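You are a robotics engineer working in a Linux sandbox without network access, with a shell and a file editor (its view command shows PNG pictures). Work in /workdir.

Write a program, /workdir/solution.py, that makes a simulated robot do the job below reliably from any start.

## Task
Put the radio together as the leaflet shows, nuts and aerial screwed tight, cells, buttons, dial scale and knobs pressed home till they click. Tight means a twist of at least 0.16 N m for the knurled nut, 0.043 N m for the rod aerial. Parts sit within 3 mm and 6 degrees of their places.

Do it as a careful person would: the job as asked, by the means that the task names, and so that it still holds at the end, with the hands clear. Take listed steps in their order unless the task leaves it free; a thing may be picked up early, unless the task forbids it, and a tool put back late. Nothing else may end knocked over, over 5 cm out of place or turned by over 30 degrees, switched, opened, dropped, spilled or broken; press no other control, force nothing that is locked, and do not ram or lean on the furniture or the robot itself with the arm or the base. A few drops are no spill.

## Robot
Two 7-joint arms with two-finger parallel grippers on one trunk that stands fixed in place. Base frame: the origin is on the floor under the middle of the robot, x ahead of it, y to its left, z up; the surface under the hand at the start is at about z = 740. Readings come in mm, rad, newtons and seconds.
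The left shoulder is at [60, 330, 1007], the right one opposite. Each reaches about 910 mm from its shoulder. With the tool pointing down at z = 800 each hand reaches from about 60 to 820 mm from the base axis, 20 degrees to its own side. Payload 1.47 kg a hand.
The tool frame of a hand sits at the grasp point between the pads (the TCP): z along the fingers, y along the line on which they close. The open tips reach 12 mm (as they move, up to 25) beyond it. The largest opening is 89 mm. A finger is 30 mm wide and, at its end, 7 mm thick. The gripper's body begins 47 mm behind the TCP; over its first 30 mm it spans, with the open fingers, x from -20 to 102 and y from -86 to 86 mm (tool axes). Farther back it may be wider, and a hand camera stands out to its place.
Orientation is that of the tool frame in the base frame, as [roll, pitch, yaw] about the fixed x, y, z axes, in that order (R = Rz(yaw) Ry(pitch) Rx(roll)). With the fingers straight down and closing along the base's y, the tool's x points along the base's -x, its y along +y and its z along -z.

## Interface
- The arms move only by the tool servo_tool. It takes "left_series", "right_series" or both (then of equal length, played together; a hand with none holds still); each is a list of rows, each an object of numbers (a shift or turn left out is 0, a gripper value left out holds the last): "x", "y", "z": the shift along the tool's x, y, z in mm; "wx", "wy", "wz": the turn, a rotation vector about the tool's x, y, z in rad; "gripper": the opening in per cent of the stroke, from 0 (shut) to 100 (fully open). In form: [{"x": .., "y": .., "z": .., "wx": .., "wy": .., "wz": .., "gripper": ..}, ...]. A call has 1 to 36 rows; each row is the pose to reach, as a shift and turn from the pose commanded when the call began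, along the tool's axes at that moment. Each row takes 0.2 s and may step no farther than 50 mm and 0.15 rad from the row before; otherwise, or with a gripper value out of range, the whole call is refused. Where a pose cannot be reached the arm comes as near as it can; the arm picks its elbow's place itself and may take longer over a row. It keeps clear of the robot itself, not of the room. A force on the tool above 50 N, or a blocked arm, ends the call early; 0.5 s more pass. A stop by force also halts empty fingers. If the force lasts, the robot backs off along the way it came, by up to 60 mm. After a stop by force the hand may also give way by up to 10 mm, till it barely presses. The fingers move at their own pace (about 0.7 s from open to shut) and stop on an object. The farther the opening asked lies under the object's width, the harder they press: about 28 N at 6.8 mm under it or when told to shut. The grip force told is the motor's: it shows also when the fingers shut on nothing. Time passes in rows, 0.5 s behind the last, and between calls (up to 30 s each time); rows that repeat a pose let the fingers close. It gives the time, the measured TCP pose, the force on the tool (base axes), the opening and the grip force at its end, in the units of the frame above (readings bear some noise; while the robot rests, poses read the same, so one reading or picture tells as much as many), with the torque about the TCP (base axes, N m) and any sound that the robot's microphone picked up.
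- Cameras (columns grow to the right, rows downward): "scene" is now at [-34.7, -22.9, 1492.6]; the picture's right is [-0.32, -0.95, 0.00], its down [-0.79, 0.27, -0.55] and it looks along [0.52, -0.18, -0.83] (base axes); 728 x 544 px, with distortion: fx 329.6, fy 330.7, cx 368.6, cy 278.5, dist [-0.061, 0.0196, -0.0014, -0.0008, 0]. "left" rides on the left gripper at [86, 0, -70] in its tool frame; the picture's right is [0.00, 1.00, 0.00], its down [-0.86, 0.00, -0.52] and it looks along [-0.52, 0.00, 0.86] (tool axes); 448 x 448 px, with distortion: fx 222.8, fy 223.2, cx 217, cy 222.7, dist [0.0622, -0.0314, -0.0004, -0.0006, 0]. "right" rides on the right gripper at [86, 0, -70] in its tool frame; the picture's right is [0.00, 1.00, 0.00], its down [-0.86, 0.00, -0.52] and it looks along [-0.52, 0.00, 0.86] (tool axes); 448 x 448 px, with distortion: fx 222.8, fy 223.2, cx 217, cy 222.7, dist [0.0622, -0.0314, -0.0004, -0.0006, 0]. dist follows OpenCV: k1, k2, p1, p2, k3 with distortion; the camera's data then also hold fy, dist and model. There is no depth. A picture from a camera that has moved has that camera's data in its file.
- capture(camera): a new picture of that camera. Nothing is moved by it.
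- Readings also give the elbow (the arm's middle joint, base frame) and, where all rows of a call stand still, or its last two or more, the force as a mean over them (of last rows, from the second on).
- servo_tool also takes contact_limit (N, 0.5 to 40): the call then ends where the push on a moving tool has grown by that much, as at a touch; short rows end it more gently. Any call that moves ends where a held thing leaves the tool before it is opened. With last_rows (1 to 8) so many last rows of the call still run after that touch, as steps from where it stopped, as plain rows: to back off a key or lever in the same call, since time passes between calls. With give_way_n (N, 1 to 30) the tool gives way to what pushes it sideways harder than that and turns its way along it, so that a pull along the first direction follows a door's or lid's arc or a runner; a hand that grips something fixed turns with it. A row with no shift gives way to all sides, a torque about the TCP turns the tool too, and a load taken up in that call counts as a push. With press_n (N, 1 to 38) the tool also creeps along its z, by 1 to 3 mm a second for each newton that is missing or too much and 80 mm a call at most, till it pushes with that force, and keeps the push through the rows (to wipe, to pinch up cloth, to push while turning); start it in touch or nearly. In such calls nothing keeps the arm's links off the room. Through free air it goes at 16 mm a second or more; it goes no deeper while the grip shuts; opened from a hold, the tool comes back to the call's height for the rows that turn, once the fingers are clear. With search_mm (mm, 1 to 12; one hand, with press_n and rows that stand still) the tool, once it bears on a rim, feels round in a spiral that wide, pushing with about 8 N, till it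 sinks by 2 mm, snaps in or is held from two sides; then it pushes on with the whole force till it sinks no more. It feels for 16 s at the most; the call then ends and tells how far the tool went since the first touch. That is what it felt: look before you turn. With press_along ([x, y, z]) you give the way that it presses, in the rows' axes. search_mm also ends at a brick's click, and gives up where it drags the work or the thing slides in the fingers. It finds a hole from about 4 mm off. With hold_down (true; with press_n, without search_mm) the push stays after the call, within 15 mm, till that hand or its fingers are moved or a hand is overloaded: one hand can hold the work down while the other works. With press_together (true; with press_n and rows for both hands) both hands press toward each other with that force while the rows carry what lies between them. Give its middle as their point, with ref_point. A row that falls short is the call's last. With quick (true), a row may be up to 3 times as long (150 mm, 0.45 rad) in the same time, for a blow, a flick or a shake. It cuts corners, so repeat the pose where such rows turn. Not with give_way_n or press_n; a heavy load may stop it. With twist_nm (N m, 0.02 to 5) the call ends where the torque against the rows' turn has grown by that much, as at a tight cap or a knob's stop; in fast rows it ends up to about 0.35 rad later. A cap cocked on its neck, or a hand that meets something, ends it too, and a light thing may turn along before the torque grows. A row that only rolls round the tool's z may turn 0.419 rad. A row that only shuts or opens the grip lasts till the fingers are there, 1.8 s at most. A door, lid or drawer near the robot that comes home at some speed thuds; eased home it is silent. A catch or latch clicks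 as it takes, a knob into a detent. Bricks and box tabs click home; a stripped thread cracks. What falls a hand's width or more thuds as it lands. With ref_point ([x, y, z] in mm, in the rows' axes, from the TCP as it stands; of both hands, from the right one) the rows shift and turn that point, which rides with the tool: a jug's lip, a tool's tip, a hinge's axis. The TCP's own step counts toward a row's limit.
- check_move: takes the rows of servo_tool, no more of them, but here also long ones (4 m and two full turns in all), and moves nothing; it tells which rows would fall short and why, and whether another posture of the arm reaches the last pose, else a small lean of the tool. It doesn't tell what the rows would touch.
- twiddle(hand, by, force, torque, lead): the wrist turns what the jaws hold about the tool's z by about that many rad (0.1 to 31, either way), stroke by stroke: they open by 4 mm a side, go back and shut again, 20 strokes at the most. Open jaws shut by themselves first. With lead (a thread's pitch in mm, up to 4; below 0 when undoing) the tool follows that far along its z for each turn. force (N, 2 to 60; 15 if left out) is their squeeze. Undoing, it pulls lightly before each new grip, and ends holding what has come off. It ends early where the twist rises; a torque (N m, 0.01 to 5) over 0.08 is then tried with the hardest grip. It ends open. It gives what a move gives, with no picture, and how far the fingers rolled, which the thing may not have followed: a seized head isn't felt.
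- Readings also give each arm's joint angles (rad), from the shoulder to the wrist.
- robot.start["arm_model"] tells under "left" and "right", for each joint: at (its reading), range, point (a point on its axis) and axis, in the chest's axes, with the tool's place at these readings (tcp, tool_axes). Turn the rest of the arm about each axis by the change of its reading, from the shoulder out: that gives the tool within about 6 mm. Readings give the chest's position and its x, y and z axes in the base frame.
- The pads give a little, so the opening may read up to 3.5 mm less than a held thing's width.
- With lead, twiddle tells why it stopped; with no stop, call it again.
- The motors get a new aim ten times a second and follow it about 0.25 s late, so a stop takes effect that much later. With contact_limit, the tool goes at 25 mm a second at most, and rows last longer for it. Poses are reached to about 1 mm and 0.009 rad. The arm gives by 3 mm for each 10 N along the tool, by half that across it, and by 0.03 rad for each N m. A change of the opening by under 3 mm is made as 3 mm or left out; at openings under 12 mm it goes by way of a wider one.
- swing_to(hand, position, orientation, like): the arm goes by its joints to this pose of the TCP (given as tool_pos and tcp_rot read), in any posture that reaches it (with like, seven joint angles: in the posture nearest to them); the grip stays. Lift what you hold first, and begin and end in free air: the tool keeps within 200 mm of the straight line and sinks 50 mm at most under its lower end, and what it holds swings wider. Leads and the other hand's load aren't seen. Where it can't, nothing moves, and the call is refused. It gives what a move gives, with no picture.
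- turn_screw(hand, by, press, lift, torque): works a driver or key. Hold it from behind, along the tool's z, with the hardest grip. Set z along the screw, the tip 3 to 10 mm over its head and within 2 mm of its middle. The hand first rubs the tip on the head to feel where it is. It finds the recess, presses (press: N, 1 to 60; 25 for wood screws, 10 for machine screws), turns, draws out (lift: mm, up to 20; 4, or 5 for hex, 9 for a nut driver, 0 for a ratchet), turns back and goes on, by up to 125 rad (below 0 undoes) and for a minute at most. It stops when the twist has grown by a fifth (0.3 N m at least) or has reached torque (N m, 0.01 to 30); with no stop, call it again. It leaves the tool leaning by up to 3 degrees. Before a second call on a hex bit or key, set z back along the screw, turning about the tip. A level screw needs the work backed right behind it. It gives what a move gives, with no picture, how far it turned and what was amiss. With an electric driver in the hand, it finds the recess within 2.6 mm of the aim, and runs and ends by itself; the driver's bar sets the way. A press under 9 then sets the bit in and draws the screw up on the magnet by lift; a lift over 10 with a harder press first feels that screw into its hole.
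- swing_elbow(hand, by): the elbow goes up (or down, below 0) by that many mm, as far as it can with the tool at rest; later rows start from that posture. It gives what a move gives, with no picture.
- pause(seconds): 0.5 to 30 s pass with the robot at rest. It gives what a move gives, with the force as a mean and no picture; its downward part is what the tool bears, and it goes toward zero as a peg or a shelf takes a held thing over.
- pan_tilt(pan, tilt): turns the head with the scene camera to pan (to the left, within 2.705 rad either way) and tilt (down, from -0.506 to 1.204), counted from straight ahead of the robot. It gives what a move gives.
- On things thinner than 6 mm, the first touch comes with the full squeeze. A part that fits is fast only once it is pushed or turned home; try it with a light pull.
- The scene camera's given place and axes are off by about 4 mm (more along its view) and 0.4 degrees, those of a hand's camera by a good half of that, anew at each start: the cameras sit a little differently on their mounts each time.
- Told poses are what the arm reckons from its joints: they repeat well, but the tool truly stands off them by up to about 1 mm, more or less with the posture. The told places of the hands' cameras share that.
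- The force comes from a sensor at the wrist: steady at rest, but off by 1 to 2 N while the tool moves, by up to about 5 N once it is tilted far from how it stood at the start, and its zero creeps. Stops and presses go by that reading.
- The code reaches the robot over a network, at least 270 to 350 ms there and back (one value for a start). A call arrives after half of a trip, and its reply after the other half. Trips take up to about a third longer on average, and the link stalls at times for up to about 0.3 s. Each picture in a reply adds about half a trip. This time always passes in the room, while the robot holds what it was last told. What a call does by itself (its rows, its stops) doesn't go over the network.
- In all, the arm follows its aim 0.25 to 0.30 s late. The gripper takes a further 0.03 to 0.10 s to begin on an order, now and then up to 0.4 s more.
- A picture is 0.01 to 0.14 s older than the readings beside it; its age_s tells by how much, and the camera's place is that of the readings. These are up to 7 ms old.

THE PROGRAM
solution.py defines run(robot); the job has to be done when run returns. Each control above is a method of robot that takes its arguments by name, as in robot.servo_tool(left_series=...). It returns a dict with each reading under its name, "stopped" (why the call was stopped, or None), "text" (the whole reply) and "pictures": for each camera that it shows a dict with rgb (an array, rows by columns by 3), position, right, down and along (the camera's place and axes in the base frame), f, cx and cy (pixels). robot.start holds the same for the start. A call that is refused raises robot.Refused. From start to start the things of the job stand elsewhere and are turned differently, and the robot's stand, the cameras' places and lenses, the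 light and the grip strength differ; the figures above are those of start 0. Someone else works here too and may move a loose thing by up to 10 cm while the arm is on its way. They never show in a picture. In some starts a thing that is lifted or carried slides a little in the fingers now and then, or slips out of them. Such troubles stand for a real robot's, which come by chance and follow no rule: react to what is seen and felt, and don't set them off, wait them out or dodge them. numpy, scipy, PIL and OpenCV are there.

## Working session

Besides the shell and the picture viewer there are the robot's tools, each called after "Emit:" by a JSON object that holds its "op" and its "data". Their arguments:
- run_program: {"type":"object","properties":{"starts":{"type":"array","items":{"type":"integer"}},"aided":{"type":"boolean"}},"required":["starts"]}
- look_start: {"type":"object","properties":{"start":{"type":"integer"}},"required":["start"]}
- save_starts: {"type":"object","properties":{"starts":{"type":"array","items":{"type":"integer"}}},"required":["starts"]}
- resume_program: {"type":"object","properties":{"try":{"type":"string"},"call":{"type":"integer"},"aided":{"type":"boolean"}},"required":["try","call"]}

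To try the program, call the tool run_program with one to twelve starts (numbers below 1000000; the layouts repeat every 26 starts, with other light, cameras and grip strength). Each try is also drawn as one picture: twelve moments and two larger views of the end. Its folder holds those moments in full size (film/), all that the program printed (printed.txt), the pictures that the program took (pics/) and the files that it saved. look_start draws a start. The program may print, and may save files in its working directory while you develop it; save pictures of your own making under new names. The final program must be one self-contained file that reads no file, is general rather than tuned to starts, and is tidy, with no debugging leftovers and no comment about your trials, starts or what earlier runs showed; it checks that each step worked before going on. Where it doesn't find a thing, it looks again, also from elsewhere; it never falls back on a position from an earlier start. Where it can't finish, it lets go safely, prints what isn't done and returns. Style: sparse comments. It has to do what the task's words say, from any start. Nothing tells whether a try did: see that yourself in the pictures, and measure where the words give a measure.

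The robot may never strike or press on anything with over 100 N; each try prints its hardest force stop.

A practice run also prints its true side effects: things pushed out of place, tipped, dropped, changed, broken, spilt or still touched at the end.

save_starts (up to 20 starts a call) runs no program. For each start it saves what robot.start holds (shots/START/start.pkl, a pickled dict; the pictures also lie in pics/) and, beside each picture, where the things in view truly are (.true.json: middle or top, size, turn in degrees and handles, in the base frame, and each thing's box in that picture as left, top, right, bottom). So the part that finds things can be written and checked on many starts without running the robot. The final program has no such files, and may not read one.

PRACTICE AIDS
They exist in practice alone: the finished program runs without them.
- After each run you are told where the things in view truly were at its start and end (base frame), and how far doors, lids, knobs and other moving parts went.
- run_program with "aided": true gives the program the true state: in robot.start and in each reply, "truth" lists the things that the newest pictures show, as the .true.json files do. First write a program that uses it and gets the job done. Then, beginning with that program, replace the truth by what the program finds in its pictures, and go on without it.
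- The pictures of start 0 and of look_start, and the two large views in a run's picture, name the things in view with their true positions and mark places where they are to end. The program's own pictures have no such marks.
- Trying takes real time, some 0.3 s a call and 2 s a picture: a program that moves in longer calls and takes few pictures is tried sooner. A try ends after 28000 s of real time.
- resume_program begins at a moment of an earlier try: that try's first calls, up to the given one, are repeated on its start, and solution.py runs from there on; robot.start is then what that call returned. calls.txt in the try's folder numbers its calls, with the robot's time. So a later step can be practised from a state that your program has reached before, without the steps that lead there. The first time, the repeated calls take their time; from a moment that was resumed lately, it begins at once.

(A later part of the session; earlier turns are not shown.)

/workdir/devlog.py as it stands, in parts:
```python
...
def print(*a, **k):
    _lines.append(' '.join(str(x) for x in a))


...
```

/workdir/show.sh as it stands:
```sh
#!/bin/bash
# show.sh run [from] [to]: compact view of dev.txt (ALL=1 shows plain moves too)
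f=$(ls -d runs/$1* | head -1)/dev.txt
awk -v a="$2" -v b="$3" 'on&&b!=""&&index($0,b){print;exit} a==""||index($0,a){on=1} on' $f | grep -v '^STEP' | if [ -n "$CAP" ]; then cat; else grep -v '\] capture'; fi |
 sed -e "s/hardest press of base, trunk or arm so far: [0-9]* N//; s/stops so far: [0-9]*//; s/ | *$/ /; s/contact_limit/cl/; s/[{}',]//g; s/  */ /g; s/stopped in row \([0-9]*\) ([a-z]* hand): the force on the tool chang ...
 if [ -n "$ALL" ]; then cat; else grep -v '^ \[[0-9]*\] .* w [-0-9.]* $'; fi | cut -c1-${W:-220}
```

```bash
cd /workdir && grep -c "leant on" runs/036*/dev.txt; grep -c UNFREE runs/036*/dev.txt; ls runs/036_start49 runs/036_start49/film; W=200 ./show.sh 036_start49 "=== 8" "=== 9" | head -120
```

```text
runs/036_start35/dev.txt:0
runs/036_start36/dev.txt:0
runs/036_start37/dev.txt:0
runs/036_start38/dev.txt:0
runs/036_start42/dev.txt:0
runs/036_start48/dev.txt:0
runs/036_start49/dev.txt:0
runs/036_start50/dev.txt:0
runs/036_start53/dev.txt:0
runs/036_start35/dev.txt:0
runs/036_start36/dev.txt:0
runs/036_start37/dev.txt:0
runs/036_start38/dev.txt:0
runs/036_start42/dev.txt:0
runs/036_start48/dev.txt:0
runs/036_start49/dev.txt:0
runs/036_start50/dev.txt:0
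runs/036_start53/dev.txt:2
runs/036_start49:
calls.txt
dev.txt
film
film.png
log.pkl
log1.pkl
log2.pkl
pics
printed.txt
records.pkl
solution.py
states.pkl

runs/036_start49/film:
00_0s.png
01_83s.png
02_128s.png
03_209s.png
04_327s.png
05_503s.png
06_698s.png
07_961s.png
08_1186s.png
09_1533s.png
10_1800s.png
11_2132s.png
=== 8 cabinet at call 336
 locate cabinet True 0.64 [654.58 -517.31 784.] moved [0.1 -0.56 0.] tilt 0.0 
 locate cabinet True 0.81 [654.38 -517.06 784.] moved [-0.21 0.25 0.] tilt 0.0 
 [345] 654.2 servo r 6 cl: 5 [612.4 -530.5 853.2] F [-0.1 -0.2 1.1] w 21.8 TOUCH 4
 load kept 0.25 [-0.33 0.07 -0.21 0.11 0.19 -2.61]
 radio 0.43 [0.11 0.66 0.37 0.03]
 load kept 0.26 [-0.25 -0.04 -0.17 0. -0.1 -2.18]
 radio 0.44 [0.04 0.22 -0.06 0.25]
 at entry 0 0 [0.28 0.21 -0.85 0.19 -4.96 3.57]
 [358] 682.7 servo r 20 cl: 5 [593.0 -308.1 871.8] F [-0.3 -0.1 1.3] w 3.7 TOUCH 8
 down 28.7 [0.33 0.99 28.75 6.2 0.02 3.54] [-0.3 -0.1 1.3]
 load kept 0.24 [-0.2 -0.05 -0.13 1.12 0.36 0.08]
 radio 0.43 [-0.25 -0. -0.05 0.97]
 at entry 1.2 0 [-1.3 -0.21 -0. -4.6 1.22 -2.46]
 [364] 701.0 servo r 20 cl: 5 [591.4 -305.7 871.9] F [-0.2 -0.1 0.7] w 3.3 TOUCH 8
 [365] 702.7 servo r 16 cl: 5 [591.5 -305.8 871.4] F [-0.4 0.9 1.6] w 3.7 TOUCH 4
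 down 28.5 [-1.61 -0.29 28.5 4.59 1.17 -2.5] [-0.4 0.9 1.6]
 load kept 0.25 [0.27 -0.07 0.18 -0.05 0.33 -2.12]
 radio 0.46 [-0.07 -0.17 -0. -1.36]
 at entry -1.2 0 [1.2 -0.59 -1.86 -9.32 -0.53 -0.97]
 [372] 721.8 servo r 20 cl: 5 [590.9 -309.7 872.7] F [0.1 -0.2 0.9] w 3.7 TOUCH 7
 down 29.6 [1.68 -0.96 29.64 -2.31 1.42 1.01] [0.1 -0.2 0.9]
 load kept 0.25 [0.3 0.08 0.2 0.76 -0. 1.23]
 radio searched 0.44
 radio 0.44 [0.2 -0.63 -0.11 1.32]
 at entry 0 1 [-0.17 1.55 -0.87 -8.13 -2.11 -3.53]
 [379] 742.1 servo r 20 cl: 5 [593.4 -308.4 872.5] F [0.3 0.4 1.5] w 3.7 TOUCH 8
 down 29.3 [0.04 1.48 29.33 -3.11 -0.15 -3.53] [0.3 0.4 1.5]
 load kept 0.28 [-0.13 -0.07 -0.08 -0.5 0.66 -0.55]
 radio 0.47 [-0.05 0.62 0.04 0.63]
 at entry 0 -1 [-0.75 -1.17 -0.6 -4.24 -0.45 4.39]
 [386] 761.5 servo r 20 cl: 5 [591.3 -308.0 872.2] F [-0.2 0.5 1.0] w 3.7 TOUCH 8
 down 29.1 [-0.12 -0.71 29.11 0.94 -0.47 6.37] [-0.2 0.5 1.]
 load kept 0.27 [0.03 0.03 0.02 0.65 0.3 1.4]
 radio 0.43 [0.28 0.29 0.03 -0.23]
 at entry 2.4 0 [-2.19 -0.48 -0.82 -5.85 -4.5 -4.8]
 [392] 779.8 servo r 20 cl: 5 [591.8 -305.6 871.7] F [-0.1 -0.1 1.2] w 3.7 TOUCH 8
 down 28.5 [-2.11 -0.29 28.48 3.35 -2.56 -3.81] [-0.1 -0.1 1.2]
 load kept 0.25 [0.09 -0. 0.06 -0.28 0.31 -0.45]
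 radio 0.44 [-0.15 -0.31 0.14 -3.26]
 at entry -2.4 0 [2.16 -0.26 -0.56 -7.69 2.3 -1.07]
 [399] 799.3 servo r 20 cl: 5 [591.4 -310.7 872.4] F [-0.1 0.2 0.8] w 3.7 TOUCH 8
 down 29.0 [2.38 -0.71 29.04 -2.69 4.27 0.92] [-0.1 0.2 0.8]
 load kept 0.27 [0.14 -0. 0.09 -0.67 0.69 -0.39]
 radio 0.44 [0.11 0.11 -0.22 2.62]
 at entry 1.2 1.2 [-0.6 0.99 -0.82 -7.43 -4.47 -3.35]
 [406] 818.8 servo r 20 cl: 5 [592.8 -307.7 873.1] F [-0.4 0.0 0.1] w 3.3 TOUCH 7
 [407] 820.6 servo r 16 cl: 5 [593.4 -308.3 871.1] F [-0.2 -0.3 1.5] w 3.7 TOUCH 5
 down 27.9 [0.3 1.2 27.88 0.77 -2.53 -5.34] [-0.2 -0.3 1.5]
 load kept 0.25 [-0.24 -0.01 -0.16 0.05 0.4 0.13]
 radio 0.43 [-0.44 -0.02 0.1 1.03]
 at entry -1.2 -1.2 [0.33 -1.31 -1.06 -11.34 -1.82 5.51]
 [414] 839.9 servo r 20 cl: 5 [590.6 -309.3 873.3] F [-0.4 -0.3 -0.1] w 3.3 TOUCH 7
 [415] 841.6 servo r 16 cl: 5 [590.0 -309.5 871.8] F [-0.3 -0.4 1.4] w 3.7 TOUCH 4
 down 28.6 [1.8 -1.79 28.64 2.86 2.14 4.5] [-0.3 -0.4 1.4]
 load kept 0.25 [0.26 0.01 0.17 0.82 -0.15 0.25]
 radio 0.43 [0.3 -0.44 -0.13 -0.97]
 at entry 1.2 -1.2 [-0.59 -0.5 -0.33 -11.9 -1.83 -3.78]
 [422] 860.8 servo r 20 cl: 5 [590.8 -307.9 872.4] F [-0.3 -0.2 0.8] w 3.3 TOUCH 8
 down 29.2 [-0.52 -1.25 29.17 2.3 0.06 -3.78] [-0.3 -0.2 0.8]
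 load kept 0.27 [-0.22 -0. -0.15 0.18 0.49 0.81]
 radio 0.44 [-0.05 0.4 0.08 -0.07]
 at entry -1.2 1.2 [1.81 1.12 -0.01 -14. -3.81 3.46]
 [429] 881.2 servo r 20 cl: 5 [593.2 -309.7 872.4] F [-0.4 0.0 1.5] w 3.7 TOUCH 8
 down 29.2 [1.8 1.31 29.19 -6.01 -4.83 2.46] [-0.4 0. 1.5]
cabinet: the cabinet does not go in
 load kept 0.24 [-0.15 0.02 -0.1 -0.18 0.44 0.31]
 radio 0.44 [0.25 0.21 0.02 0.65]
 load kept 0.26 [-0.04 -0.02 -0.02 -0.26 0.1 -0.53]
 radio 0.45 [-0.25 -0.19 -0.02 -1.18]
 at entry 0 0 [-0.17 -0.28 -1.46 -8.11 1.91 3.23]
 [439] 903.8 servo r 20 cl: 5 [590.7 -308.5 872.1] F [-0.4 0.3 0.6] w 3.7 TOUCH 8
 down 29.0 [0.67 -1.27 29.05 -3.12 1.89 5.23] [-0.4 0.3 0.6]
 load kept 0.26 [0.01 -0. 0.01 0.31 -0.12 -0.11]
 radio 0.43 [0.14 -0.14 0.03 0.42]
 at entry 1.2 0 [-1.23 0.84 -1.72 -5.51 0.69 -6.08]
 [446] 924.1 servo r 20 cl: 5 [592.4 -306.8 870.9] F [-0.6 0.9 1.7] w 3.7 TOUCH 8
 down 27.8 [-1.18 0.34 27.78 4.68 0.61 -6.08] [-0.6 0.9 1.7]
 load kept 0.21 [-0.1 0. -0.07 0.32 0.2 0.52]
 radio 0.44 [-0.15 0.09 0.1 0.29]
 at entry -1.2 0 [1.82 0.28 -0.53 -9.38 0.56 0.12]
 [453] 943.8 servo r 20 cl: 5 [592.2 -309.8 871.2] F [-0.5 -0.1 1.4] w 3.7 TOUCH 9
 down 28.1 [2.01 0.23 28.07 1.8 0.51 0.12] [-0.5 -0.1 1.4]
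 load kept 0.26 [0.21 -0.02 0.14 -0.66 -0.59 -1.79]
 radio 0.45 [0.31 0.08 -0.17 -0.04]
 at entry 0 1 [0.03 1.64 -1.33 -14.67 2.63 -0.03]
 [460] 963.2 servo r 20 cl: 5 [592.5 -308.3 871.5] F [-0.4 -0.2 0.8] w 3.7 TOUCH 8
 down 28.4 [0.48 0.3 28.37 1.54 4.53 -1.06] [-0.4 -0.2 0.8]
 load kept 0.25 [-0.11 0.01 -0.07 0.13 0.32 0.67]
 radio 0.42 [-0.16 0.02 0.07 -0.62]
 at entry 0 -1 [-0.92 -0.55 -0.02 -15.49 -7.96 6.83]
 [467] 982.9 servo r 20 cl: 5 [590.5 -307.9 872.4] F [-0.3 0.7 0.8] w 3.7 TOUCH 8
 down 29.3 [0.09 -1.56 29.28 -6.48 -4.96 3.87] [-0.3 0.7 0.8]
 load kept 0.26 [-0.01 0.06 -0.01 0.01 0.09 1.02]
 radio 0.43 [-0.18 -0.59 -0.15 0.92]
 at entry 2.4 0 [-2.34 0.23 -0.92 -11.63 -4.19 1.93]
 [473] 1001.9 servo r 20 cl: 5 [592.6 -305.8 871.9] F [-0.6 0.1 0.0] w 3.3 TOUCH 8
 [474] 1003.8 servo r 16 cl: 5 [591.5 -305.9 870.5] F [-0.2 -0.1 1.7] w 3.7 TOUCH 5
 down 27.6 [-2.03 -0.4 27.58 6.57 -1.27 -2.04] [-0.2 -0.1 1.7]
 load kept 0.25 [-0.18 -0.07 -0.12 0.3 0.38 -0.36]
 radio 0.44 [0.12 0.54 0.16 -0.92]
 at entry -2.4 0 [2.17 0.12 -0.5 -17.47 -0.44 1.23]
 [481] 1023.0 servo r 20 cl: 5 [593.0 -310.5 871.8] F [-0.7 -0.4 0.8] w 3.7 TOUCH 8
 down 30.6 [2.91 0.94 28.8 -2.28 0.51 -0.76] [-0.7 -0.4 0.8]
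 load kept 0.24 [0.14 -0.03 0.09 0.2 -0.53 -0.88]
 radio 0.45 [-0.27 -0.54 -0.09 -0.66]
 at entry 1.2 1.2 [-0.9 1.06 -0.2 -16.51 0.78 0.79]
 [488] 1042.2 servo r 20 cl: 5 [593.3 -306.4 872.0] F [-0.9 -0.3 2.0] w 3.7 TOUCH 9
 down 29.0 [-1.48 1.5 29. -3.52 -1.28 -1.23] [-0.9 -0.3 2.]
 load kept 0.25 [-0.05 -0.01 -0.03 0.05 0.05 -0.07]
 radio 0.47 [0.17 0.6 0.07 1.5]
 at entry -1.2 -1.2 [0.73 -1.08 -1.35 -10.8 -3.26 -1.67]
 [495] 1061.7 servo r 20 cl: 5 [590.8 -308.8 871.0] F [-0.4 0.2 1.7] w 3.7 TOUCH 9
 down 27.9 [1.08 -1.16 27.95 1.39 1.67 6.34] [-0.4 0.2 1.7]
 load kept 0.27 [0.18 0.06 0.12 0.16 -0.35 0.47]
 radio 0.44 [0.16 -0.03 0.06 -1.75]
 at entry 1.2 -1.2 [-1.83 -1.26 -0.51 -10.38 1.54 -2.35]
 [502] 1081.0 servo r 20 cl: 5 [590.5 -306.6 871.5] F [-0.5 0.0 1.2] w 3.7 TOUCH 8
 down 28.3 [-1.39 -1.61 28.29 -0.23 -3.52 -6.37] [-0.5 0. 1.2]
 load kept 0.26 [0.33 0.01 0.22 0.1 0.06 0.34]
```

```bash
cd /workdir && cat src/40_arm.py && cat devlog.py
```

```text
# ---------------------------------------------------------------- arms

DOWN = np.diag([1.0, -1, -1])
MOUNT = pose((86, 0, -70), np.array([[0, -0.8558, -0.5173], [1, 0, 0], [0, -0.5173, 0.8558]]))
STROKE = 88.8
ROW_KEYS = ('x', 'y', 'z', 'wx', 'wy', 'wz')


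class Trouble(Exception):
    """A step did not work out and has to be looked at again."""


class Refusal(Trouble):
    """The robot would not make a move."""


class Stuck(Trouble):
    """The part between the fingers is fast to the radio."""


def tool_pose(p, azimuth=0, pitch=0):
    """Fingers down, the camera toward the azimuth, and the fingers pitched that way."""
    return pose(p) @ turn(Z, azimuth) @ turn(Y, -pitch) @ pose(R=DOWN)


def between(A, B, step=10.0, angle=0.1):
    """The poses of a straight move, without the first."""
    move = step_between(A, B)
    n = max(1, int(np.ceil(max(np.linalg.norm(move[:3]) / step, np.linalg.norm(move[3:]) / angle))))
    return [nudged(A, move * (i + 1) / n) for i in range(n)]


class Arm:
    def __init__(self, robot, side):
        self.robot, self.side = robot, side
        start = robot.start
        model, chest = start['arm_model'][side], pose(start['chest position'], np.transpose(start['chest axes']))
        self.axes, self.points = unit(np.array(model['axis']) @ chest[:3, :3].T), apply(chest, model['point'])
        self.at, self.limits = np.array(model['at']), np.transpose(model['range'])
        self.tool_at = chest @ pose(model['tcp'], rot(rotvec(np.transpose(model['tool_axes']))))
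        self.shoulder = self.points[0]
        self.mount, self.cast, self.eyes = np.eye(4), None, []
        self.read(start)
        self.aim = self.tool

    def read(self, reply):
        self.joints = np.array(reply[self.side + '_joint angles'])
        self.tool = pose(reply[self.side + '_tool_pos'], Rotation.from_euler('xyz', reply[self.side + '_tcp_rot']).as_matrix())
        self.force, self.width = np.array(reply[self.side + '_force']), reply[self.side + '_gripper_width']
        self.squeeze = reply[self.side + '_grasp_force']
        return reply

    def forward(self, joints):
        """Tool poses, joint axes and points on them, for rows of joint angles."""
        R, p, axes, points = np.tile(np.eye(3), (len(joints), 1, 1)), np.zeros((len(joints), 3)), [], []
        for axis, point, angle in zip(self.axes, self.points, (joints - self.at).T):
            axes.append(R @ axis)
            points.append(R @ point + p)
            R = R @ rot(angle[:, None] * axis)
            p = points[-1] - R @ point
        moved = np.tile(np.eye(4), (len(joints), 1, 1))
        moved[:, :3, :3], moved[:, :3, 3] = R, p
        return moved @ self.tool_at, np.stack(axes, 1), np.stack(points, 1)

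    def solve(self, targets, near=None, slack=0.15):
        """Elbow-up joint angles for tool poses, and how strained each posture is (inf: out of reach)."""
        targets = np.reshape(targets, (-1, 4, 4))
        rest, pull = np.array([0, 0.3, 0, 1.8, 0, 1.0, 0]), np.array([0.05, 0.3, 1, 0.3, 1, 0.3, 0.1]) ** 2
        low, high = self.limits[0] + 0.3, self.limits[1] - 0.3
        low[3], low[5] = 0.65, -0.8
        q = np.tile(rest if near is None else near, (len(targets), 1))
        if near is None:
            wrist = targets[:, :3, 3] - 247 * targets[:, :3, 2] - self.shoulder
            q[:, 0] = np.arctan2(wrist[:, 1], wrist[:, 0]) * np.sign(self.axes[0, 2])
            tool, axes, _ = self.forward(q)
            a, b = tool[:, :3, 0], targets[:, :3, 0] + targets[:, :3, 2] * (targets[:, 2, 0] / (1 - targets[:, 2, 2] + 1e-6))[:, None]
            q[:, 6] = np.arctan2((np.cross(a, b) * axes[:, 6]).sum(1), (a * b).sum(1))
        for _ in range(30):
            tool, axes, points = self.forward(q)
            miss = np.c_[targets[:, :3, 3] - tool[:, :3, 3], 200 * rotvec(targets[:, :3, :3] @ tool[:, :3, :3].transpose(0, 2, 1))]
            Jt = np.concatenate([np.cross(axes, tool[:, None, :3, 3] - points), 200 * axes], 2)
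            over = q - np.clip(q, low, high)
            stiffness = pull + 100 * (over != 0) + 2 + 0.3 * (miss ** 2).sum(1, keepdims=True)
            H = Jt @ Jt.transpose(0, 2, 1) + stiffness[:, None] * np.eye(7)
            step = np.linalg.solve(H, Jt @ miss[..., None] - (pull * (q - rest) + 100 * over)[..., None])[..., 0]
            q = q + step / np.maximum(np.abs(step).max(1, keepdims=True) / 0.35, 1)
        strain = (pull * (q - rest) ** 2).sum(1) + 30 * (over ** 2).sum(1)
        wrist = targets[:, :3, 3] - 247 * targets[:, :3, 2]
        own, opposite = (np.linalg.norm(wrist[:, :2] - self.shoulder[:2] * (1, side), axis=1) for side in (1, -1))
        apart = (opposite > 240) & (wrist[:, 0] > 120) & ((own > 280) | (wrist[:, 2] > 930))
        return q, np.where(apart & (np.linalg.norm(miss, axis=1) < 1.5) & (np.abs(over).max(1) < slack), strain, np.inf)

    def call(self, name, **arguments):
        """A call after which the commanded pose is only known from the reading."""
        try:
            reply = self.read(getattr(self.robot, name)(**arguments))
        except self.robot.Refused as refusal:
            raise Refusal(f'the {self.side} arm refused to move: {refusal}')
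        self.aim = self.tool
        return reply

    def servo(self, poses, opening=None, **options):
        """Plays tool poses as rows and returns the last reply."""
        for first in range(0, len(poses), 36):
            chunk, back = poses[first:first + 36], inv(self.aim)
            rows = [dict(zip(ROW_KEYS, step_between(np.eye(4), back @ T).tolist())) for T in chunk]
            if opening is not None:
                rows[0]['gripper'] = float(np.clip(100 * opening / STROKE, 0, 100))
            reply = self.call('servo_tool', **{self.side + '_series': rows}, **options)
            if reply['stopped']:
                break
            if 'press_n' not in options and gap(self.tool, chunk[-1])[0] < 2.5:
                self.aim = chunk[-1]
        return reply

    def swing(self, target, like):
        reply = self.call('swing_to', hand=self.side, position=target[:3, 3].tolist(), like=like.tolist(),
                          orientation=Rotation.from_matrix(target[:3, :3]).as_euler('xyz').tolist())
        if gap(self.tool, target)[0] < 2.5:
            self.aim = target
        return reply


# ================================================================ development harness
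import pickle as _pickle, time as _time, traceback as _tb, base64 as _b64, zlib as _zlib
np.set_printoptions(precision=2, suppress=True, linewidth=200)
_say, _lines = print, []


def print(*a, **k):
    _lines.append(' '.join(str(x) for x in a))


_KNOWN = ('clock', 'left_', 'right_', 'chest ', 'head pan')


class _Log:
    def __init__(s, robot, start, n):
        s._r, s.start, s.Refused, s.log, s.n, s.last = robot, start, robot.Refused, [], n, dict(robot.start)

    def __getattr__(s, name):
        def call(**k):
            t = _time.time(); s.n += 1
            try:
                r = getattr(s._r, name)(**k)
            except s.Refused as e:
                s.log.append((name, k, 'refused: ' + str(e), 0, s.n)); print(f'    [{s.n}] {name} REFUSED {e}'); raise
            q = {a: b for a, b in r.items() if a != 'pictures'}
            things = [(th.kind, th.pose, th.mounted) for th in JOB.world.things] if name == 'capture' and JOB else None
            q['pictures'] = {c: {**{a: (cv2.imencode('.png', b)[1] if a == 'rgb' else b) for a, b in p.items()}, 'things': things, 'mount': getattr(JOB, c).mount if JOB and c != 'scene' else None} for c, p in r.get('pictures', {}).items()}
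            s.log.append((name, k, q, _time.time() - t, s.n))
            if name == 'capture':
                print(f'    [{s.n}] capture', k['camera'])
            else:
                s.last.update(q)
                side = k.get('hand') or ('left' if 'left_series' in k else 'right')
                rows = k.get(side + '_series', [])
                extra = ' | '.join(l for l in r['text'].split('\n') if not l.startswith(_KNOWN) and 'joints allow' not in l)
                opts = {a: b for a, b in k.items() if a not in ('left_series', 'right_series', 'hand', 'position', 'orientation', 'like', 'press_along')}
                print(f'    [{s.n}] {r["clock"]} {name[:5]} {side[0]} {len(rows) or ""}', opts or '', f'g{rows[0]["gripper"] * .888:.0f}' if rows and 'gripper' in rows[0] else '',
                      r[side + '_tool_pos'], 'F', r[side + '_force'], 'w', r[side + '_gripper_width'], extra)
            return r
        return call


def _state(job):
    things = job.world.things
    return dict(n=LOG.n, table=job.world.table, things=[(t.kind, t.pose, t.mounted, t.quality) for t in things], steps=[s.thing and things.index(s.thing) for s in job.steps],
                hands={h.side: dict(mount=h.mount, cast=h.cast, eyes=h.eyes[-40:], aim=h.aim, grip=h.grip, held_width=h.held_width, held=h.held and things.index(h.held)) for h in (job.left, job.right)},
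                last={a: b for a, b in LOG.last.items() if a not in ('pictures', 'truth')})


JOB, STATES, _init, _do, _place, _run = None, {}, Job.__init__, Job.do, Job.place, run


def _new_init(self, robot):
    global JOB
    _init(self, robot); JOB = self


class _Stop(BaseException):
    pass


def _new_do(self, step):
    k = self.steps.index(step)
    STATES[str(k)] = _state(self)
    if k >= UNTIL:
        raise _Stop
    print(f'=== {k} {step.kind} at call {LOG.n}')
    return _do(self, step)


def _new_place(self, step):
    STATES.setdefault(f'{self.steps.index(step)}h', _state(self))
    return _place(self, step)


RECORDS, _look, _locate, _load, _radio = [], Hand.look, Job.locate, Job.sight_load, Job.sight_radio


def _new_look(self, target=None):
    view = _look(self, target); view.n = LOG.n
    return view


def _record(how, thing, views):
    RECORDS.append((how, JOB.world.things.index(thing), [v.n for v in views], [(t.kind, t.pose, t.mounted) for t in JOB.world.things]))


def _new_locate(self, thing, views, *a, **k):
    r = _locate(self, thing, views, *a, **k)
    if r: _record('locate', thing, views)
    return r


def _new_load(self, hand, view):
    r = _load(self, hand, view); _record('load', hand.held, [view])
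    return r


def _new_radio(self, base, views):
    r = _radio(self, base, views); _record('radio', base, views)
    return r


def _new_recover(self, step, attempt):
    STATES[f'{self.steps.index(step)}r{attempt}'] = _state(self)
    return _recover(self, step, attempt)


def _new_inspect(self, step):
    try:
        return _inspect(self, step)
    finally:
        RECORDS.append(('inspect', JOB.world.things.index(step.thing), [LOG.n], [(t.kind, t.pose, t.mounted) for t in JOB.world.things]))


_recover, Job.recover, _inspect, Job.inspect = Job.recover, _new_recover, Job.inspect, _new_inspect
Hand.look, Job.locate, Job.sight_load, Job.sight_radio = _new_look, _new_locate, _new_load, _new_radio
Job.__init__, Job.do, Job.place = _new_init, _new_do, _new_place


def run(robot):
    global LOG
    t = _time.time(); c = _time.process_time()
    saved = RESUME and _pickle.loads(_zlib.decompress(_b64.b64decode(RESUME)))
    LOG = _Log(robot, {**saved['start'], **saved['last']} if saved else robot.start, saved['n'] if saved else 0)
    try:
        if saved:
            LOG.last = dict(LOG.start); LOG.start = saved['start']
            job = Job(LOG); things = job.world.things; job.world.table = saved.get('table', np.round(saved['things'][0][1][:2, 3] + (36, -263)))
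            for th, (_, T, m, q) in zip(things, saved['things']):
                th.pose, th.mounted, th.quality = (None if T is None else pose(T[:3, 3], rot(rotvec(T[:3, :3])))), m, q
            if job.world.first('cabinet').mounted: job.world.close_up() if job.world.first('cabinet').pose is not None and not job.world.first('panel').mounted else setattr(job.world.first('chassis'), 'shape', shape_of('case'))
            for s, k in zip(job.steps, saved['steps']):
                s.thing = None if k is None else things[k]
            for s in job.steps:
                s.thing = s.thing or next(t for t in things if t.kind == s.kind and all(t is not o.thing for o in job.steps))
            for h in (job.left, job.right):
                h.__dict__.update(saved['hands'][h.side]); h.held = None if h.held is None else things[h.held]; h.read(saved['last'])
            if 'experiment' in globals():
                experiment(job)
            else:
                if saved['again']: job.recover(job.steps[saved['step']], 1)
                for step in job.steps[saved['step']:]:
                    job.do(step)
                job.withdraw()
        else:
            _run(LOG)
    except _Stop:
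        pass
    except Exception:
        print('\n'.join(l for l in _tb.format_exc().split('\n')[-14:] if '^^' not in l)); _say(_tb.format_exc()[-120:])
    finally:
        open('dev.txt', 'w').write('\n'.join(_lines) + '\n')
        _say(sum(s.done for s in JOB.steps), 'done;', ' / '.join(l[:70] for l in _lines if ': the ' in l[:20] or l.startswith('Not'))[:400], '; real', round(_time.time() - t), 'cpu', round(_time.process_time() - c), 'MB', __import__('resource').getrusage(0).ru_maxrss // 1024, 'calls', LOG.n, 'in calls', round(sum(l[3] for l in LOG.log)))
        for k in range(0, len(LOG.log) + 1, 400):
            _pickle.dump(({a: b for a, b in LOG.start.items() if a != 'pictures'}, LOG.log[k:k + 400]), open(f'log{k // 400 or ""}.pkl', 'wb'))
        _pickle.dump(RECORDS, open('records.pkl', 'wb'))
        _pickle.dump(({a: b for a, b in LOG.start.items() if a != 'pictures'}, STATES), open('states.pkl', 'wb'))
```

```bash
cd /workdir && W=170 ./show.sh 036_start49 "[509]" "=== 9" | head -50; grep -n "survey" runs/036_start49/dev.txt | cut -c1-1200; cat runs/036_start49/printed.txt | cut -c1-1500 | tail -40
```

```text
cabinet: the cabinet does not go in
 [516] 1116.4 servo r 8 cl: 2.5 [502.2 -713.4 839.0] F [-0.7 -0.1 1.0] w 3.3 TOUCH 8
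 locate cabinet True 0.64 [456.43 -721.32 784.] moved [-83.57 -31.32 34.] tilt 0.0 
 locate cabinet True 0.62 [456.65 -721.67 784.] moved [0.22 -0.35 0.] tilt 0.0 
 locate cabinet True 0.82 [456.37 -721.66 784.] moved [-0.27 0. 0.] tilt 0.0 
 load kept 0.73 [0.07 0.12 0.06 -0.36 -0.27 -1.3]
 radio 0.47 [-0.09 -0.26 -0.06 -1.82]
 load kept 0.72 [-0. 0.01 0.02 0.16 -0.22 -0.3]
 radio 0.47 [0.12 0. -0.09 0.21]
 at entry 0 0 [-0.04 -0.3 0.58 -3.2 -2.02 -1.31]
 down 0.4 [0.24 -0.01 0.38 -0.01 -1.03 -3.3] [-1.1 -0.3 2.3]
 radio 0.51 [-0.63 0.34 0.48 1.2]
 inspect 0.83 0.2 [0.38 0.09 -0.02 0.61 -0.18 -0.92]
=== 9 panel at call 543
29:survey tray 0.56 [620, -28, 760] | leaflet 0.00 [887, -293, 871] | cabinet 0.65 [654, -517, 784] | panel 0.64 [403, -503, 750] | chassis 0.53 [549, -308, 797] | handle 0.61 [671, -303, 758] | cell 0.74 [850, 64, 752] | cell 0.71 [352, -65, 752] | cell 0.68 [643, -129, 760] | rod 0.80 [701, 180, 746] | speaker 0.74 [496, -35, 758] | amplifier 0.51 [704, -14, 783] | tuner 0.42 [703, -89, 778] | dial scale 0.78 [584, -41, 760] | nut 0.80 [610, 33, 755] | nut 0.80 [747, -365, 747] | red button 0.71 [596, -192, 746] | blue button 0.76 [472, -235, 746] | yellow button 0.77 [441, 123, 746] | tuning knob 0.63 [389, -349, 748] | volume knob 0.51 [414, -259, 748] | transformer 0.58 [412, -165, 751] | aerial 0.52 [708, -149, 802]
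20 done; cell: the cell has slipped out of the left hand / cell: the cell has slipped out of the right hand / cabinet: the cabinet does not go in / cabinet: the cabinet does not go in ; real 3601 cpu 100 MB 451 calls 884 in calls 3390
```

View /workdir/runs/036_start49/film.png

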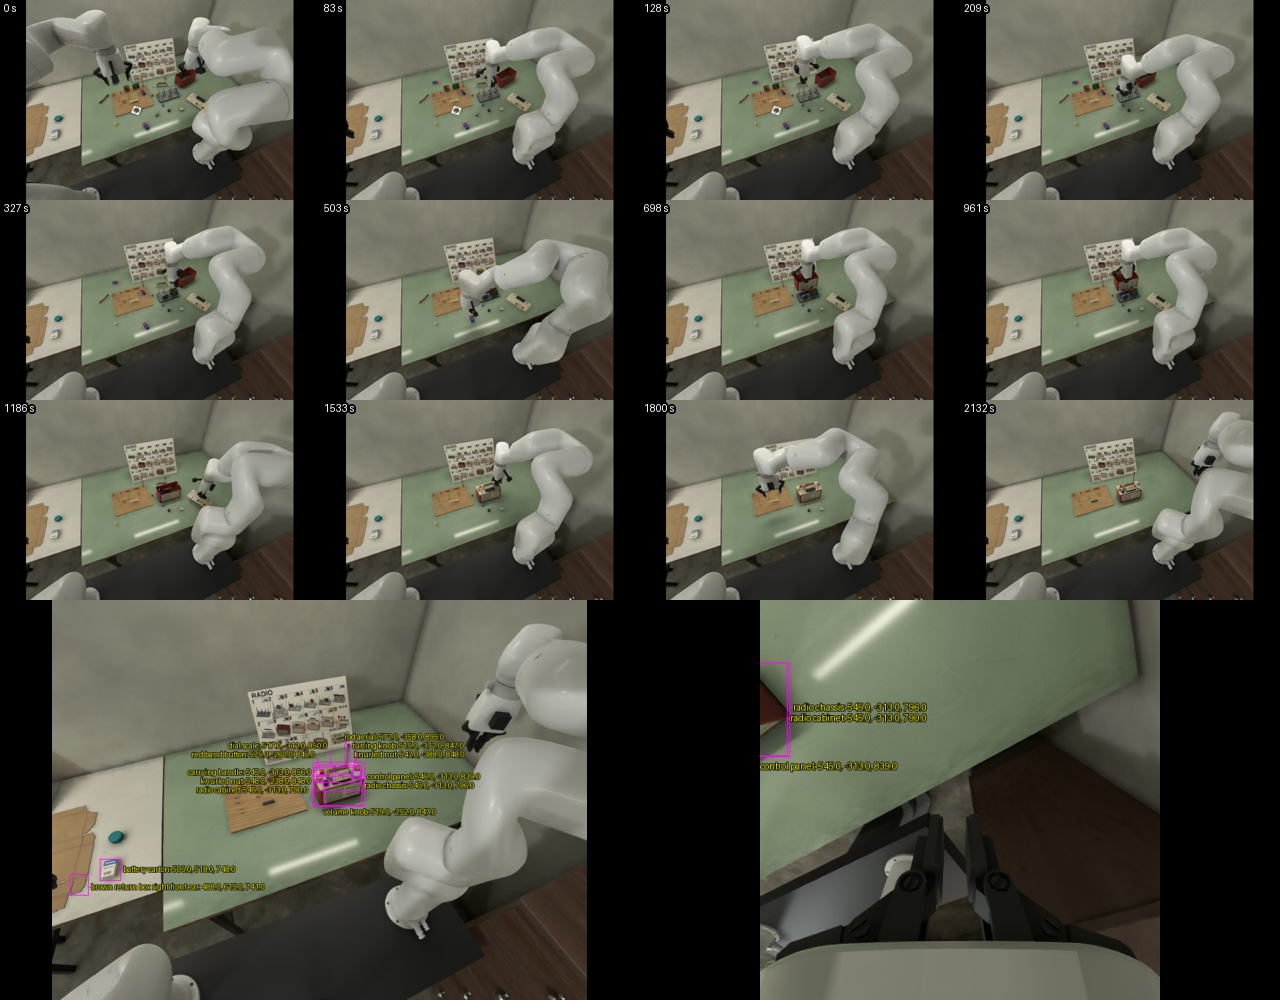

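```bash
cd /workdir && cat ov.py; CAP=1 ALL=1 W=150 ./show.sh 036_start49 "=== 8" "[359]"
```

```text
"""ov.py run n[:kinds] ... : overlays of the believed poses (as of the next capture if +) on logged pictures"""
from dz import *
run=sys.argv[1]; ims=[]; size=int(sys.argv[2])
for a in sys.argv[3:]:
    n,*k=a.split(':'); w,arms,vs=replay(run,(int(n),)); v=vs[0]; kinds=k[0].split(',') if k else []
    ths=[t for t in w.besides() if any(t.kind.startswith(x) for x in kinds) and v.shows(t.middle,t.shape.radius)]
    ims.append(label(overlay(v,ths,size if ths else size/448,others=[t for t in w.besides() if t not in ths],whole=not ths,pad=14),n))
sheet(ims)
=== 8 cabinet at call 336
 [337] 640.7 swing r [668.8 -492.9 917.0] F [0.0 -0.4 0.7] w 17.8 
 [338] capture right
 locate cabinet True 0.64 [654.58 -517.31 784.] moved [0.1 -0.56 0.] tilt 0.0 
 [339] 644.2 servo r 1 g30 [668.8 -492.8 917.0] F [0.0 -0.3 0.6] w 29.6 
 [340] 647.8 swing r [586.9 -455.5 909.3] F [0.0 -0.4 0.9] w 29.6 
 [341] capture right
 [342] 650.0 servo r 3 [611.5 -526.1 884.3] F [-0.6 0.0 1.1] w 29.6 
 [343] capture right
 locate cabinet True 0.81 [654.38 -517.06 784.] moved [-0.21 0.25 0.] tilt 0.0 
 [344] 652.5 servo r 1 g22 [612.8 -531.1 864.9] F [-0.3 -0.3 0.9] w 21.5 
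 [345] 654.2 servo r 6 cl: 5 [612.4 -530.5 853.2] F [-0.1 -0.2 1.1] w 21.8 TOUCH 4
 [346] 656.0 servo r 4 cl: 5 [612.9 -532.1 836.9] F [-0.1 -0.2 0.9] w 21.5 
 [347] 657.7 servo r 2 g0 [613.0 -532.2 837.2] F [-0.6 0.1 1.9] w 3.3 
 [348] 659.4 servo r 3 [612.3 -531.6 876.8] F [-0.1 -0.2 -0.8] w 3.3 
 [349] 661.4 servo r 4 [611.8 -531.8 989.5] F [-0.5 -0.3 -1.1] w 3.3 
 [350] 665.2 swing r [592.7 -308.2 990.0] F [-0.3 -0.3 -1.1] w 3.3 
 [351] 666.4 servo r 1 [592.1 -308.6 971.3] F [-0.2 -0.7 -1.1] w 3.3 
 [352] capture right
 load kept 0.25 [-0.33 0.07 -0.21 0.11 0.19 -2.61]
 radio 0.43 [0.11 0.66 0.37 0.03]
 [353] 668.3 servo r 1 [591.4 -307.8 967.1] F [-0.2 -0.2 -0.9] w 3.3 
 [354] 670.0 servo r 3 cl: 4 [591.3 -307.9 955.9] F [-0.3 0.0 -0.8] w 3.3 
 [355] capture right
 load kept 0.26 [-0.25 -0.04 -0.17 0. -0.1 -2.18]
 radio 0.44 [0.04 0.22 -0.06 0.25]
 [356] 672.1 servo r 2 [592.2 -308.3 952.2] F [-0.3 -0.1 -0.8] w 3.3 
 at entry 0 0 [0.28 0.21 -0.85 0.19 -4.96 3.57]
 [357] 680.2 servo r 36 cl: 5 [592.2 -308.0 881.2] F [-0.2 -0.2 -0.9] w 3.3 
 [358] 682.7 servo r 20 cl: 5 [593.0 -308.1 871.8] F [-0.3 -0.1 1.3] w 3.7 TOUCH 8
 down 28.7 [0.33 0.99 28.75 6.2 0.02 3.54] [-0.3 -0.1 1.3]
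 [359] 683.8 servo r 1 [592.3 -307.9 874.3] F [-0.3 -0.1 -1.2] w 3.3 
```

```bash
cd /workdir && CAP=1 ALL=1 W=150 ./show.sh 036_start49 "[525]" "=== 9"; python3 ov.py 036_start49 600 352 352:cab 536:cab 2>&1 | tail -3
```

```text
 [525] capture right
 [526] 1133.0 servo r 3 [492.5 -695.8 884.9] F [-0.9 0.3 0.6] w 30.0 
 [527] capture right
 locate cabinet True 0.82 [456.37 -721.66 784.] moved [-0.27 0. 0.] tilt 0.0 
 [528] 1135.4 servo r 1 g22 [494.3 -700.3 865.2] F [-0.9 -0.3 0.6] w 21.8 
 [529] 1137.5 servo r 6 cl: 5 [494.2 -699.8 836.3] F [-0.7 -0.5 0.6] w 21.8 
 [530] 1139.1 servo r 2 g0 [494.2 -699.8 836.6] F [-0.6 -0.4 0.7] w 3.3 
 [531] 1141.5 servo r 3 [494.7 -699.7 875.6] F [-1.0 -0.3 -0.7] w 3.3 
 [532] 1143.2 servo r 3 [494.7 -700.0 959.5] F [-0.6 -0.1 -1.2] w 3.3 
 [533] 1146.5 swing r [503.2 -310.1 971.3] F [-0.7 -0.5 -0.7] w 3.3 
 [534] capture right
 load kept 0.73 [0.07 0.12 0.06 -0.36 -0.27 -1.3]
 radio 0.47 [-0.09 -0.26 -0.06 -1.82]
 [535] 1148.4 servo r 1 [503.7 -310.2 966.7] F [-0.8 -0.1 -0.6] w 3.3 
 [536] 1150.7 servo r 3 cl: 4 [502.7 -310.6 955.7] F [-0.9 -0.4 -0.9] w 3.3 
 [537] capture right
 load kept 0.72 [-0. 0.01 0.02 0.16 -0.22 -0.3]
 radio 0.47 [0.12 0. -0.09 0.21]
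 [538] 1152.9 servo r 2 [502.8 -310.6 953.2] F [-1.0 -0.3 -0.9] w 3.3 
 at entry 0 0 [-0.04 -0.3 0.58 -3.2 -2.02 -1.31]
 [539] 1161.0 servo r 36 cl: 5 [503.3 -310.3 881.5] F [-0.9 -0.3 -0.7] w 3.3 
 [540] 1165.9 servo r 20 cl: 5 [503.3 -310.6 843.0] F [-1.1 -0.3 2.3] w 3.3 
 down 0.4 [0.24 -0.01 0.38 -0.01 -1.03 -3.3] [-1.1 -0.3 2.3]
 [541] 1167.2 servo r 2 g9 [503.2 -311.0 841.7] F [-0.7 -0.3 0.8] w 8.1 
 [542] 1168.9 servo r 4 [502.9 -311.0 890.4] F [-1.0 -0.3 0.5] w 8.1 
 [543] capture right
 radio 0.51 [-0.63 0.34 0.48 1.2]
 inspect 0.83 0.2 [0.38 0.09 -0.02 0.61 -0.18 -0.92]
=== 9 panel at call 543
    n,*k=a.split(':'); w,arms,vs=replay(run,(int(n),)); v=vs[0]; kinds=k[0].split(',') if k else []
                                                          ~~^^^
IndexError: list index out of range
```

```bash
cd /workdir && python3 ov.py 036_start49 600 352 352:cab 534 534:cab 2>&1 | tail -3
```

```text
(no output)
```

View /workdir/tmp/a.png

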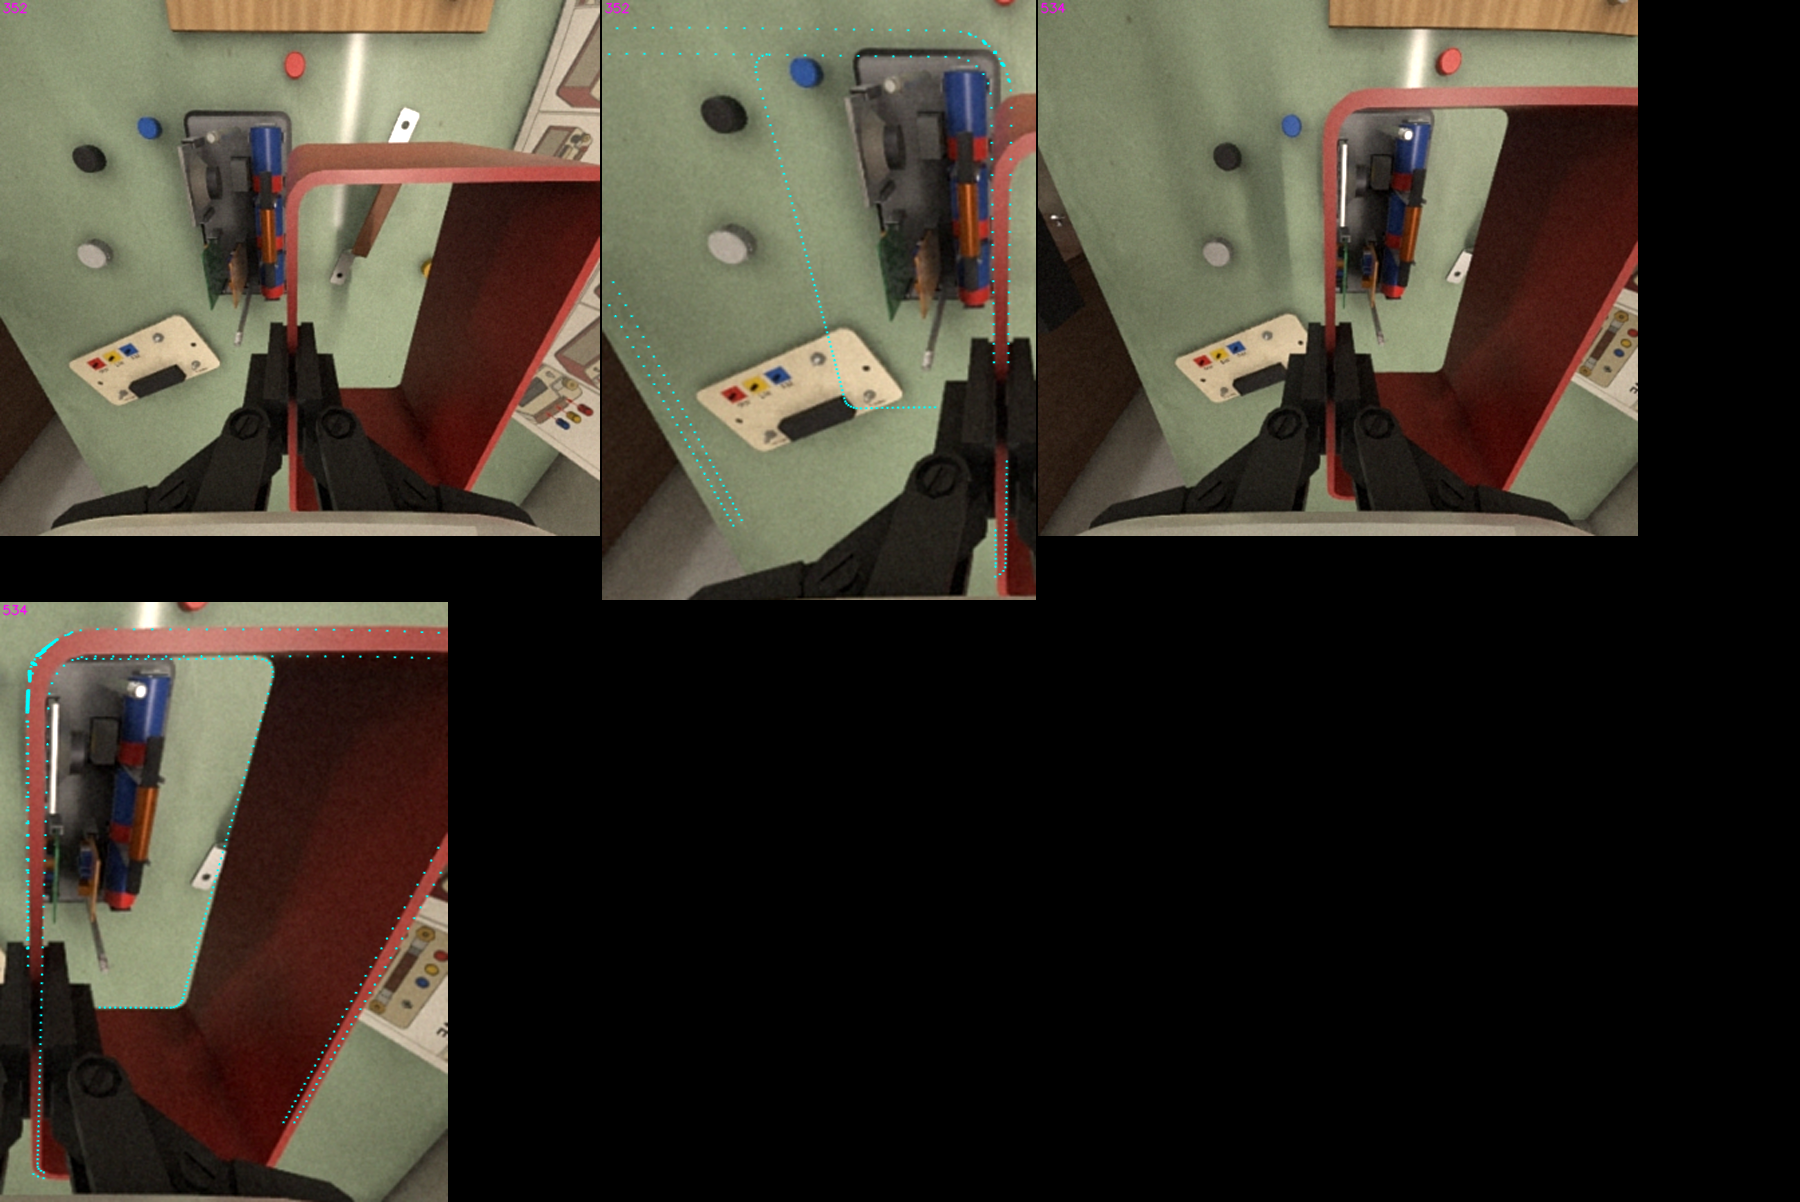

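```bash
cd /workdir && cat > lq.py <<'E'
import glob,re,collections,numpy as np
Q=collections.defaultdict(list)
for f in sorted(glob.glob('runs/03[0-9]*/dev.txt')+glob.glob('runs/02[5-9]*/dev.txt')):
    kind=None
    for l in open(f):
        if l.startswith('==='): kind=' '.join(l.split()[2:-3]); first=True
        if l.startswith('  load'):
            q=float(re.findall(r'(?:kept|SLID|free) ([0-9.]+)',l)[-1]); Q[kind].append((q,f.split('/')[1]))
for k,v in Q.items():
    per=collections.defaultdict(list)
    for q,r in v: per[r].append(q)
    m=sorted((min(x),r) for r,x in per.items())
    print(k,len(m),'median',np.median([a for a,_ in m]),m[:6])
E
python3 lq.py
```

```text
dial scale 34 median 0.69 [(0.39, '036_start53'), (0.45, '033_start34'), (0.47, '025_start0'), (0.54, '028_start16'), (0.56, '029_start51'), (0.58, '033_start31')]
volume knob 37 median 0.5 [(0.33, '029_start51'), (0.33, '031_start51'), (0.36, '033_start34'), (0.38, '029_start40'), (0.38, '033_start28'), (0.4, '033_start26')]
tuning knob 35 median 0.5 [(0.4, '028_start15'), (0.4, '033_start28'), (0.42, '029_start51'), (0.42, '031_start51'), (0.43, '028_start21'), (0.43, '029_start40')]
aerial 34 median 0.45 [(0.31, '028_start24'), (0.31, '031_start51'), (0.32, '029_start51'), (0.36, '029_start40'), (0.36, '036_start50'), (0.37, '033_start31')]
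transformer 49 median 0.5 [(0.2, '033_start29'), (0.3, '033_start34'), (0.32, '028_start14'), (0.38, '028_start15'), (0.4, '029_start41'), (0.4, '033_start28')]
speaker 48 median 0.69 [(0.49, '026_start5'), (0.53, '028_start14'), (0.57, '033_start26'), (0.58, '026_start10'), (0.58, '029_start40'), (0.58, '033_start30')]
amplifier 44 median 0.54 [(0.16, '033_start29'), (0.41, '036_start50'), (0.42, '029_start40'), (0.45, '033_start34'), (0.46, '036_start37'), (0.47, '027_start6')]
tuner 45 median 0.59 [(0.23, '033_start29'), (0.36, '036_start50'), (0.47, '036_start42'), (0.48, '036_start53'), (0.5, '036_start37'), (0.51, '028_start24')]
cell 45 median 0.54 [(0.39, '036_start42'), (0.4, '028_start16'), (0.4, '036_start50'), (0.42, '027_start5'), (0.43, '033_start34'), (0.43, '036_start35')]
rod 44 median 0.565 [(0.38, '033_start32'), (0.42, '033_start34'), (0.43, '027_start5'), (0.44, '033_start31'), (0.45, '029_start51'), (0.46, '036_start50')]
cabinet 42 median 0.72 [(0.21, '036_start49'), (0.53, '026_start9'), (0.61, '027_start1'), (0.65, '033_start31'), (0.66, '033_start34'), (0.67, '027_start5')]
panel 42 median 0.68 [(0.59, '028_start14'), (0.59, '036_start50'), (0.6, '029_start40'), (0.61, '033_start34'), (0.63, '027_start1'), (0.63, '033_start28')]
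handle 41 median 0.51 [(0.32, '036_start50'), (0.36, '029_start43'), (0.37, '033_start28'), (0.42, '033_start31'), (0.43, '033_start34'), (0.44, '036_start35')]
nut 39 median 0.6 [(0.19, '027_start5'), (0.35, '026_start9'), (0.45, '033_start33'), (0.48, '029_start40'), (0.48, '029_start46'), (0.52, '029_start51')]
red button 37 median 0.5 [(0.19, '036_start35'), (0.36, '029_start40'), (0.36, '033_start31'), (0.37, '029_start45'), (0.38, '028_start15'), (0.39, '036_start50')]
yellow button 35 median 0.49 [(0.26, '036_start50'), (0.33, '029_start40'), (0.36, '033_start31'), (0.37, '028_start24'), (0.37, '029_start51'), (0.37, '033_start28')]
blue button 33 median 0.48 [(0.16, '036_start50'), (0.26, '033_start30'), (0.28, '033_start26'), (0.33, '033_start31'), (0.37, '028_start24'), (0.37, '029_start40')]
```

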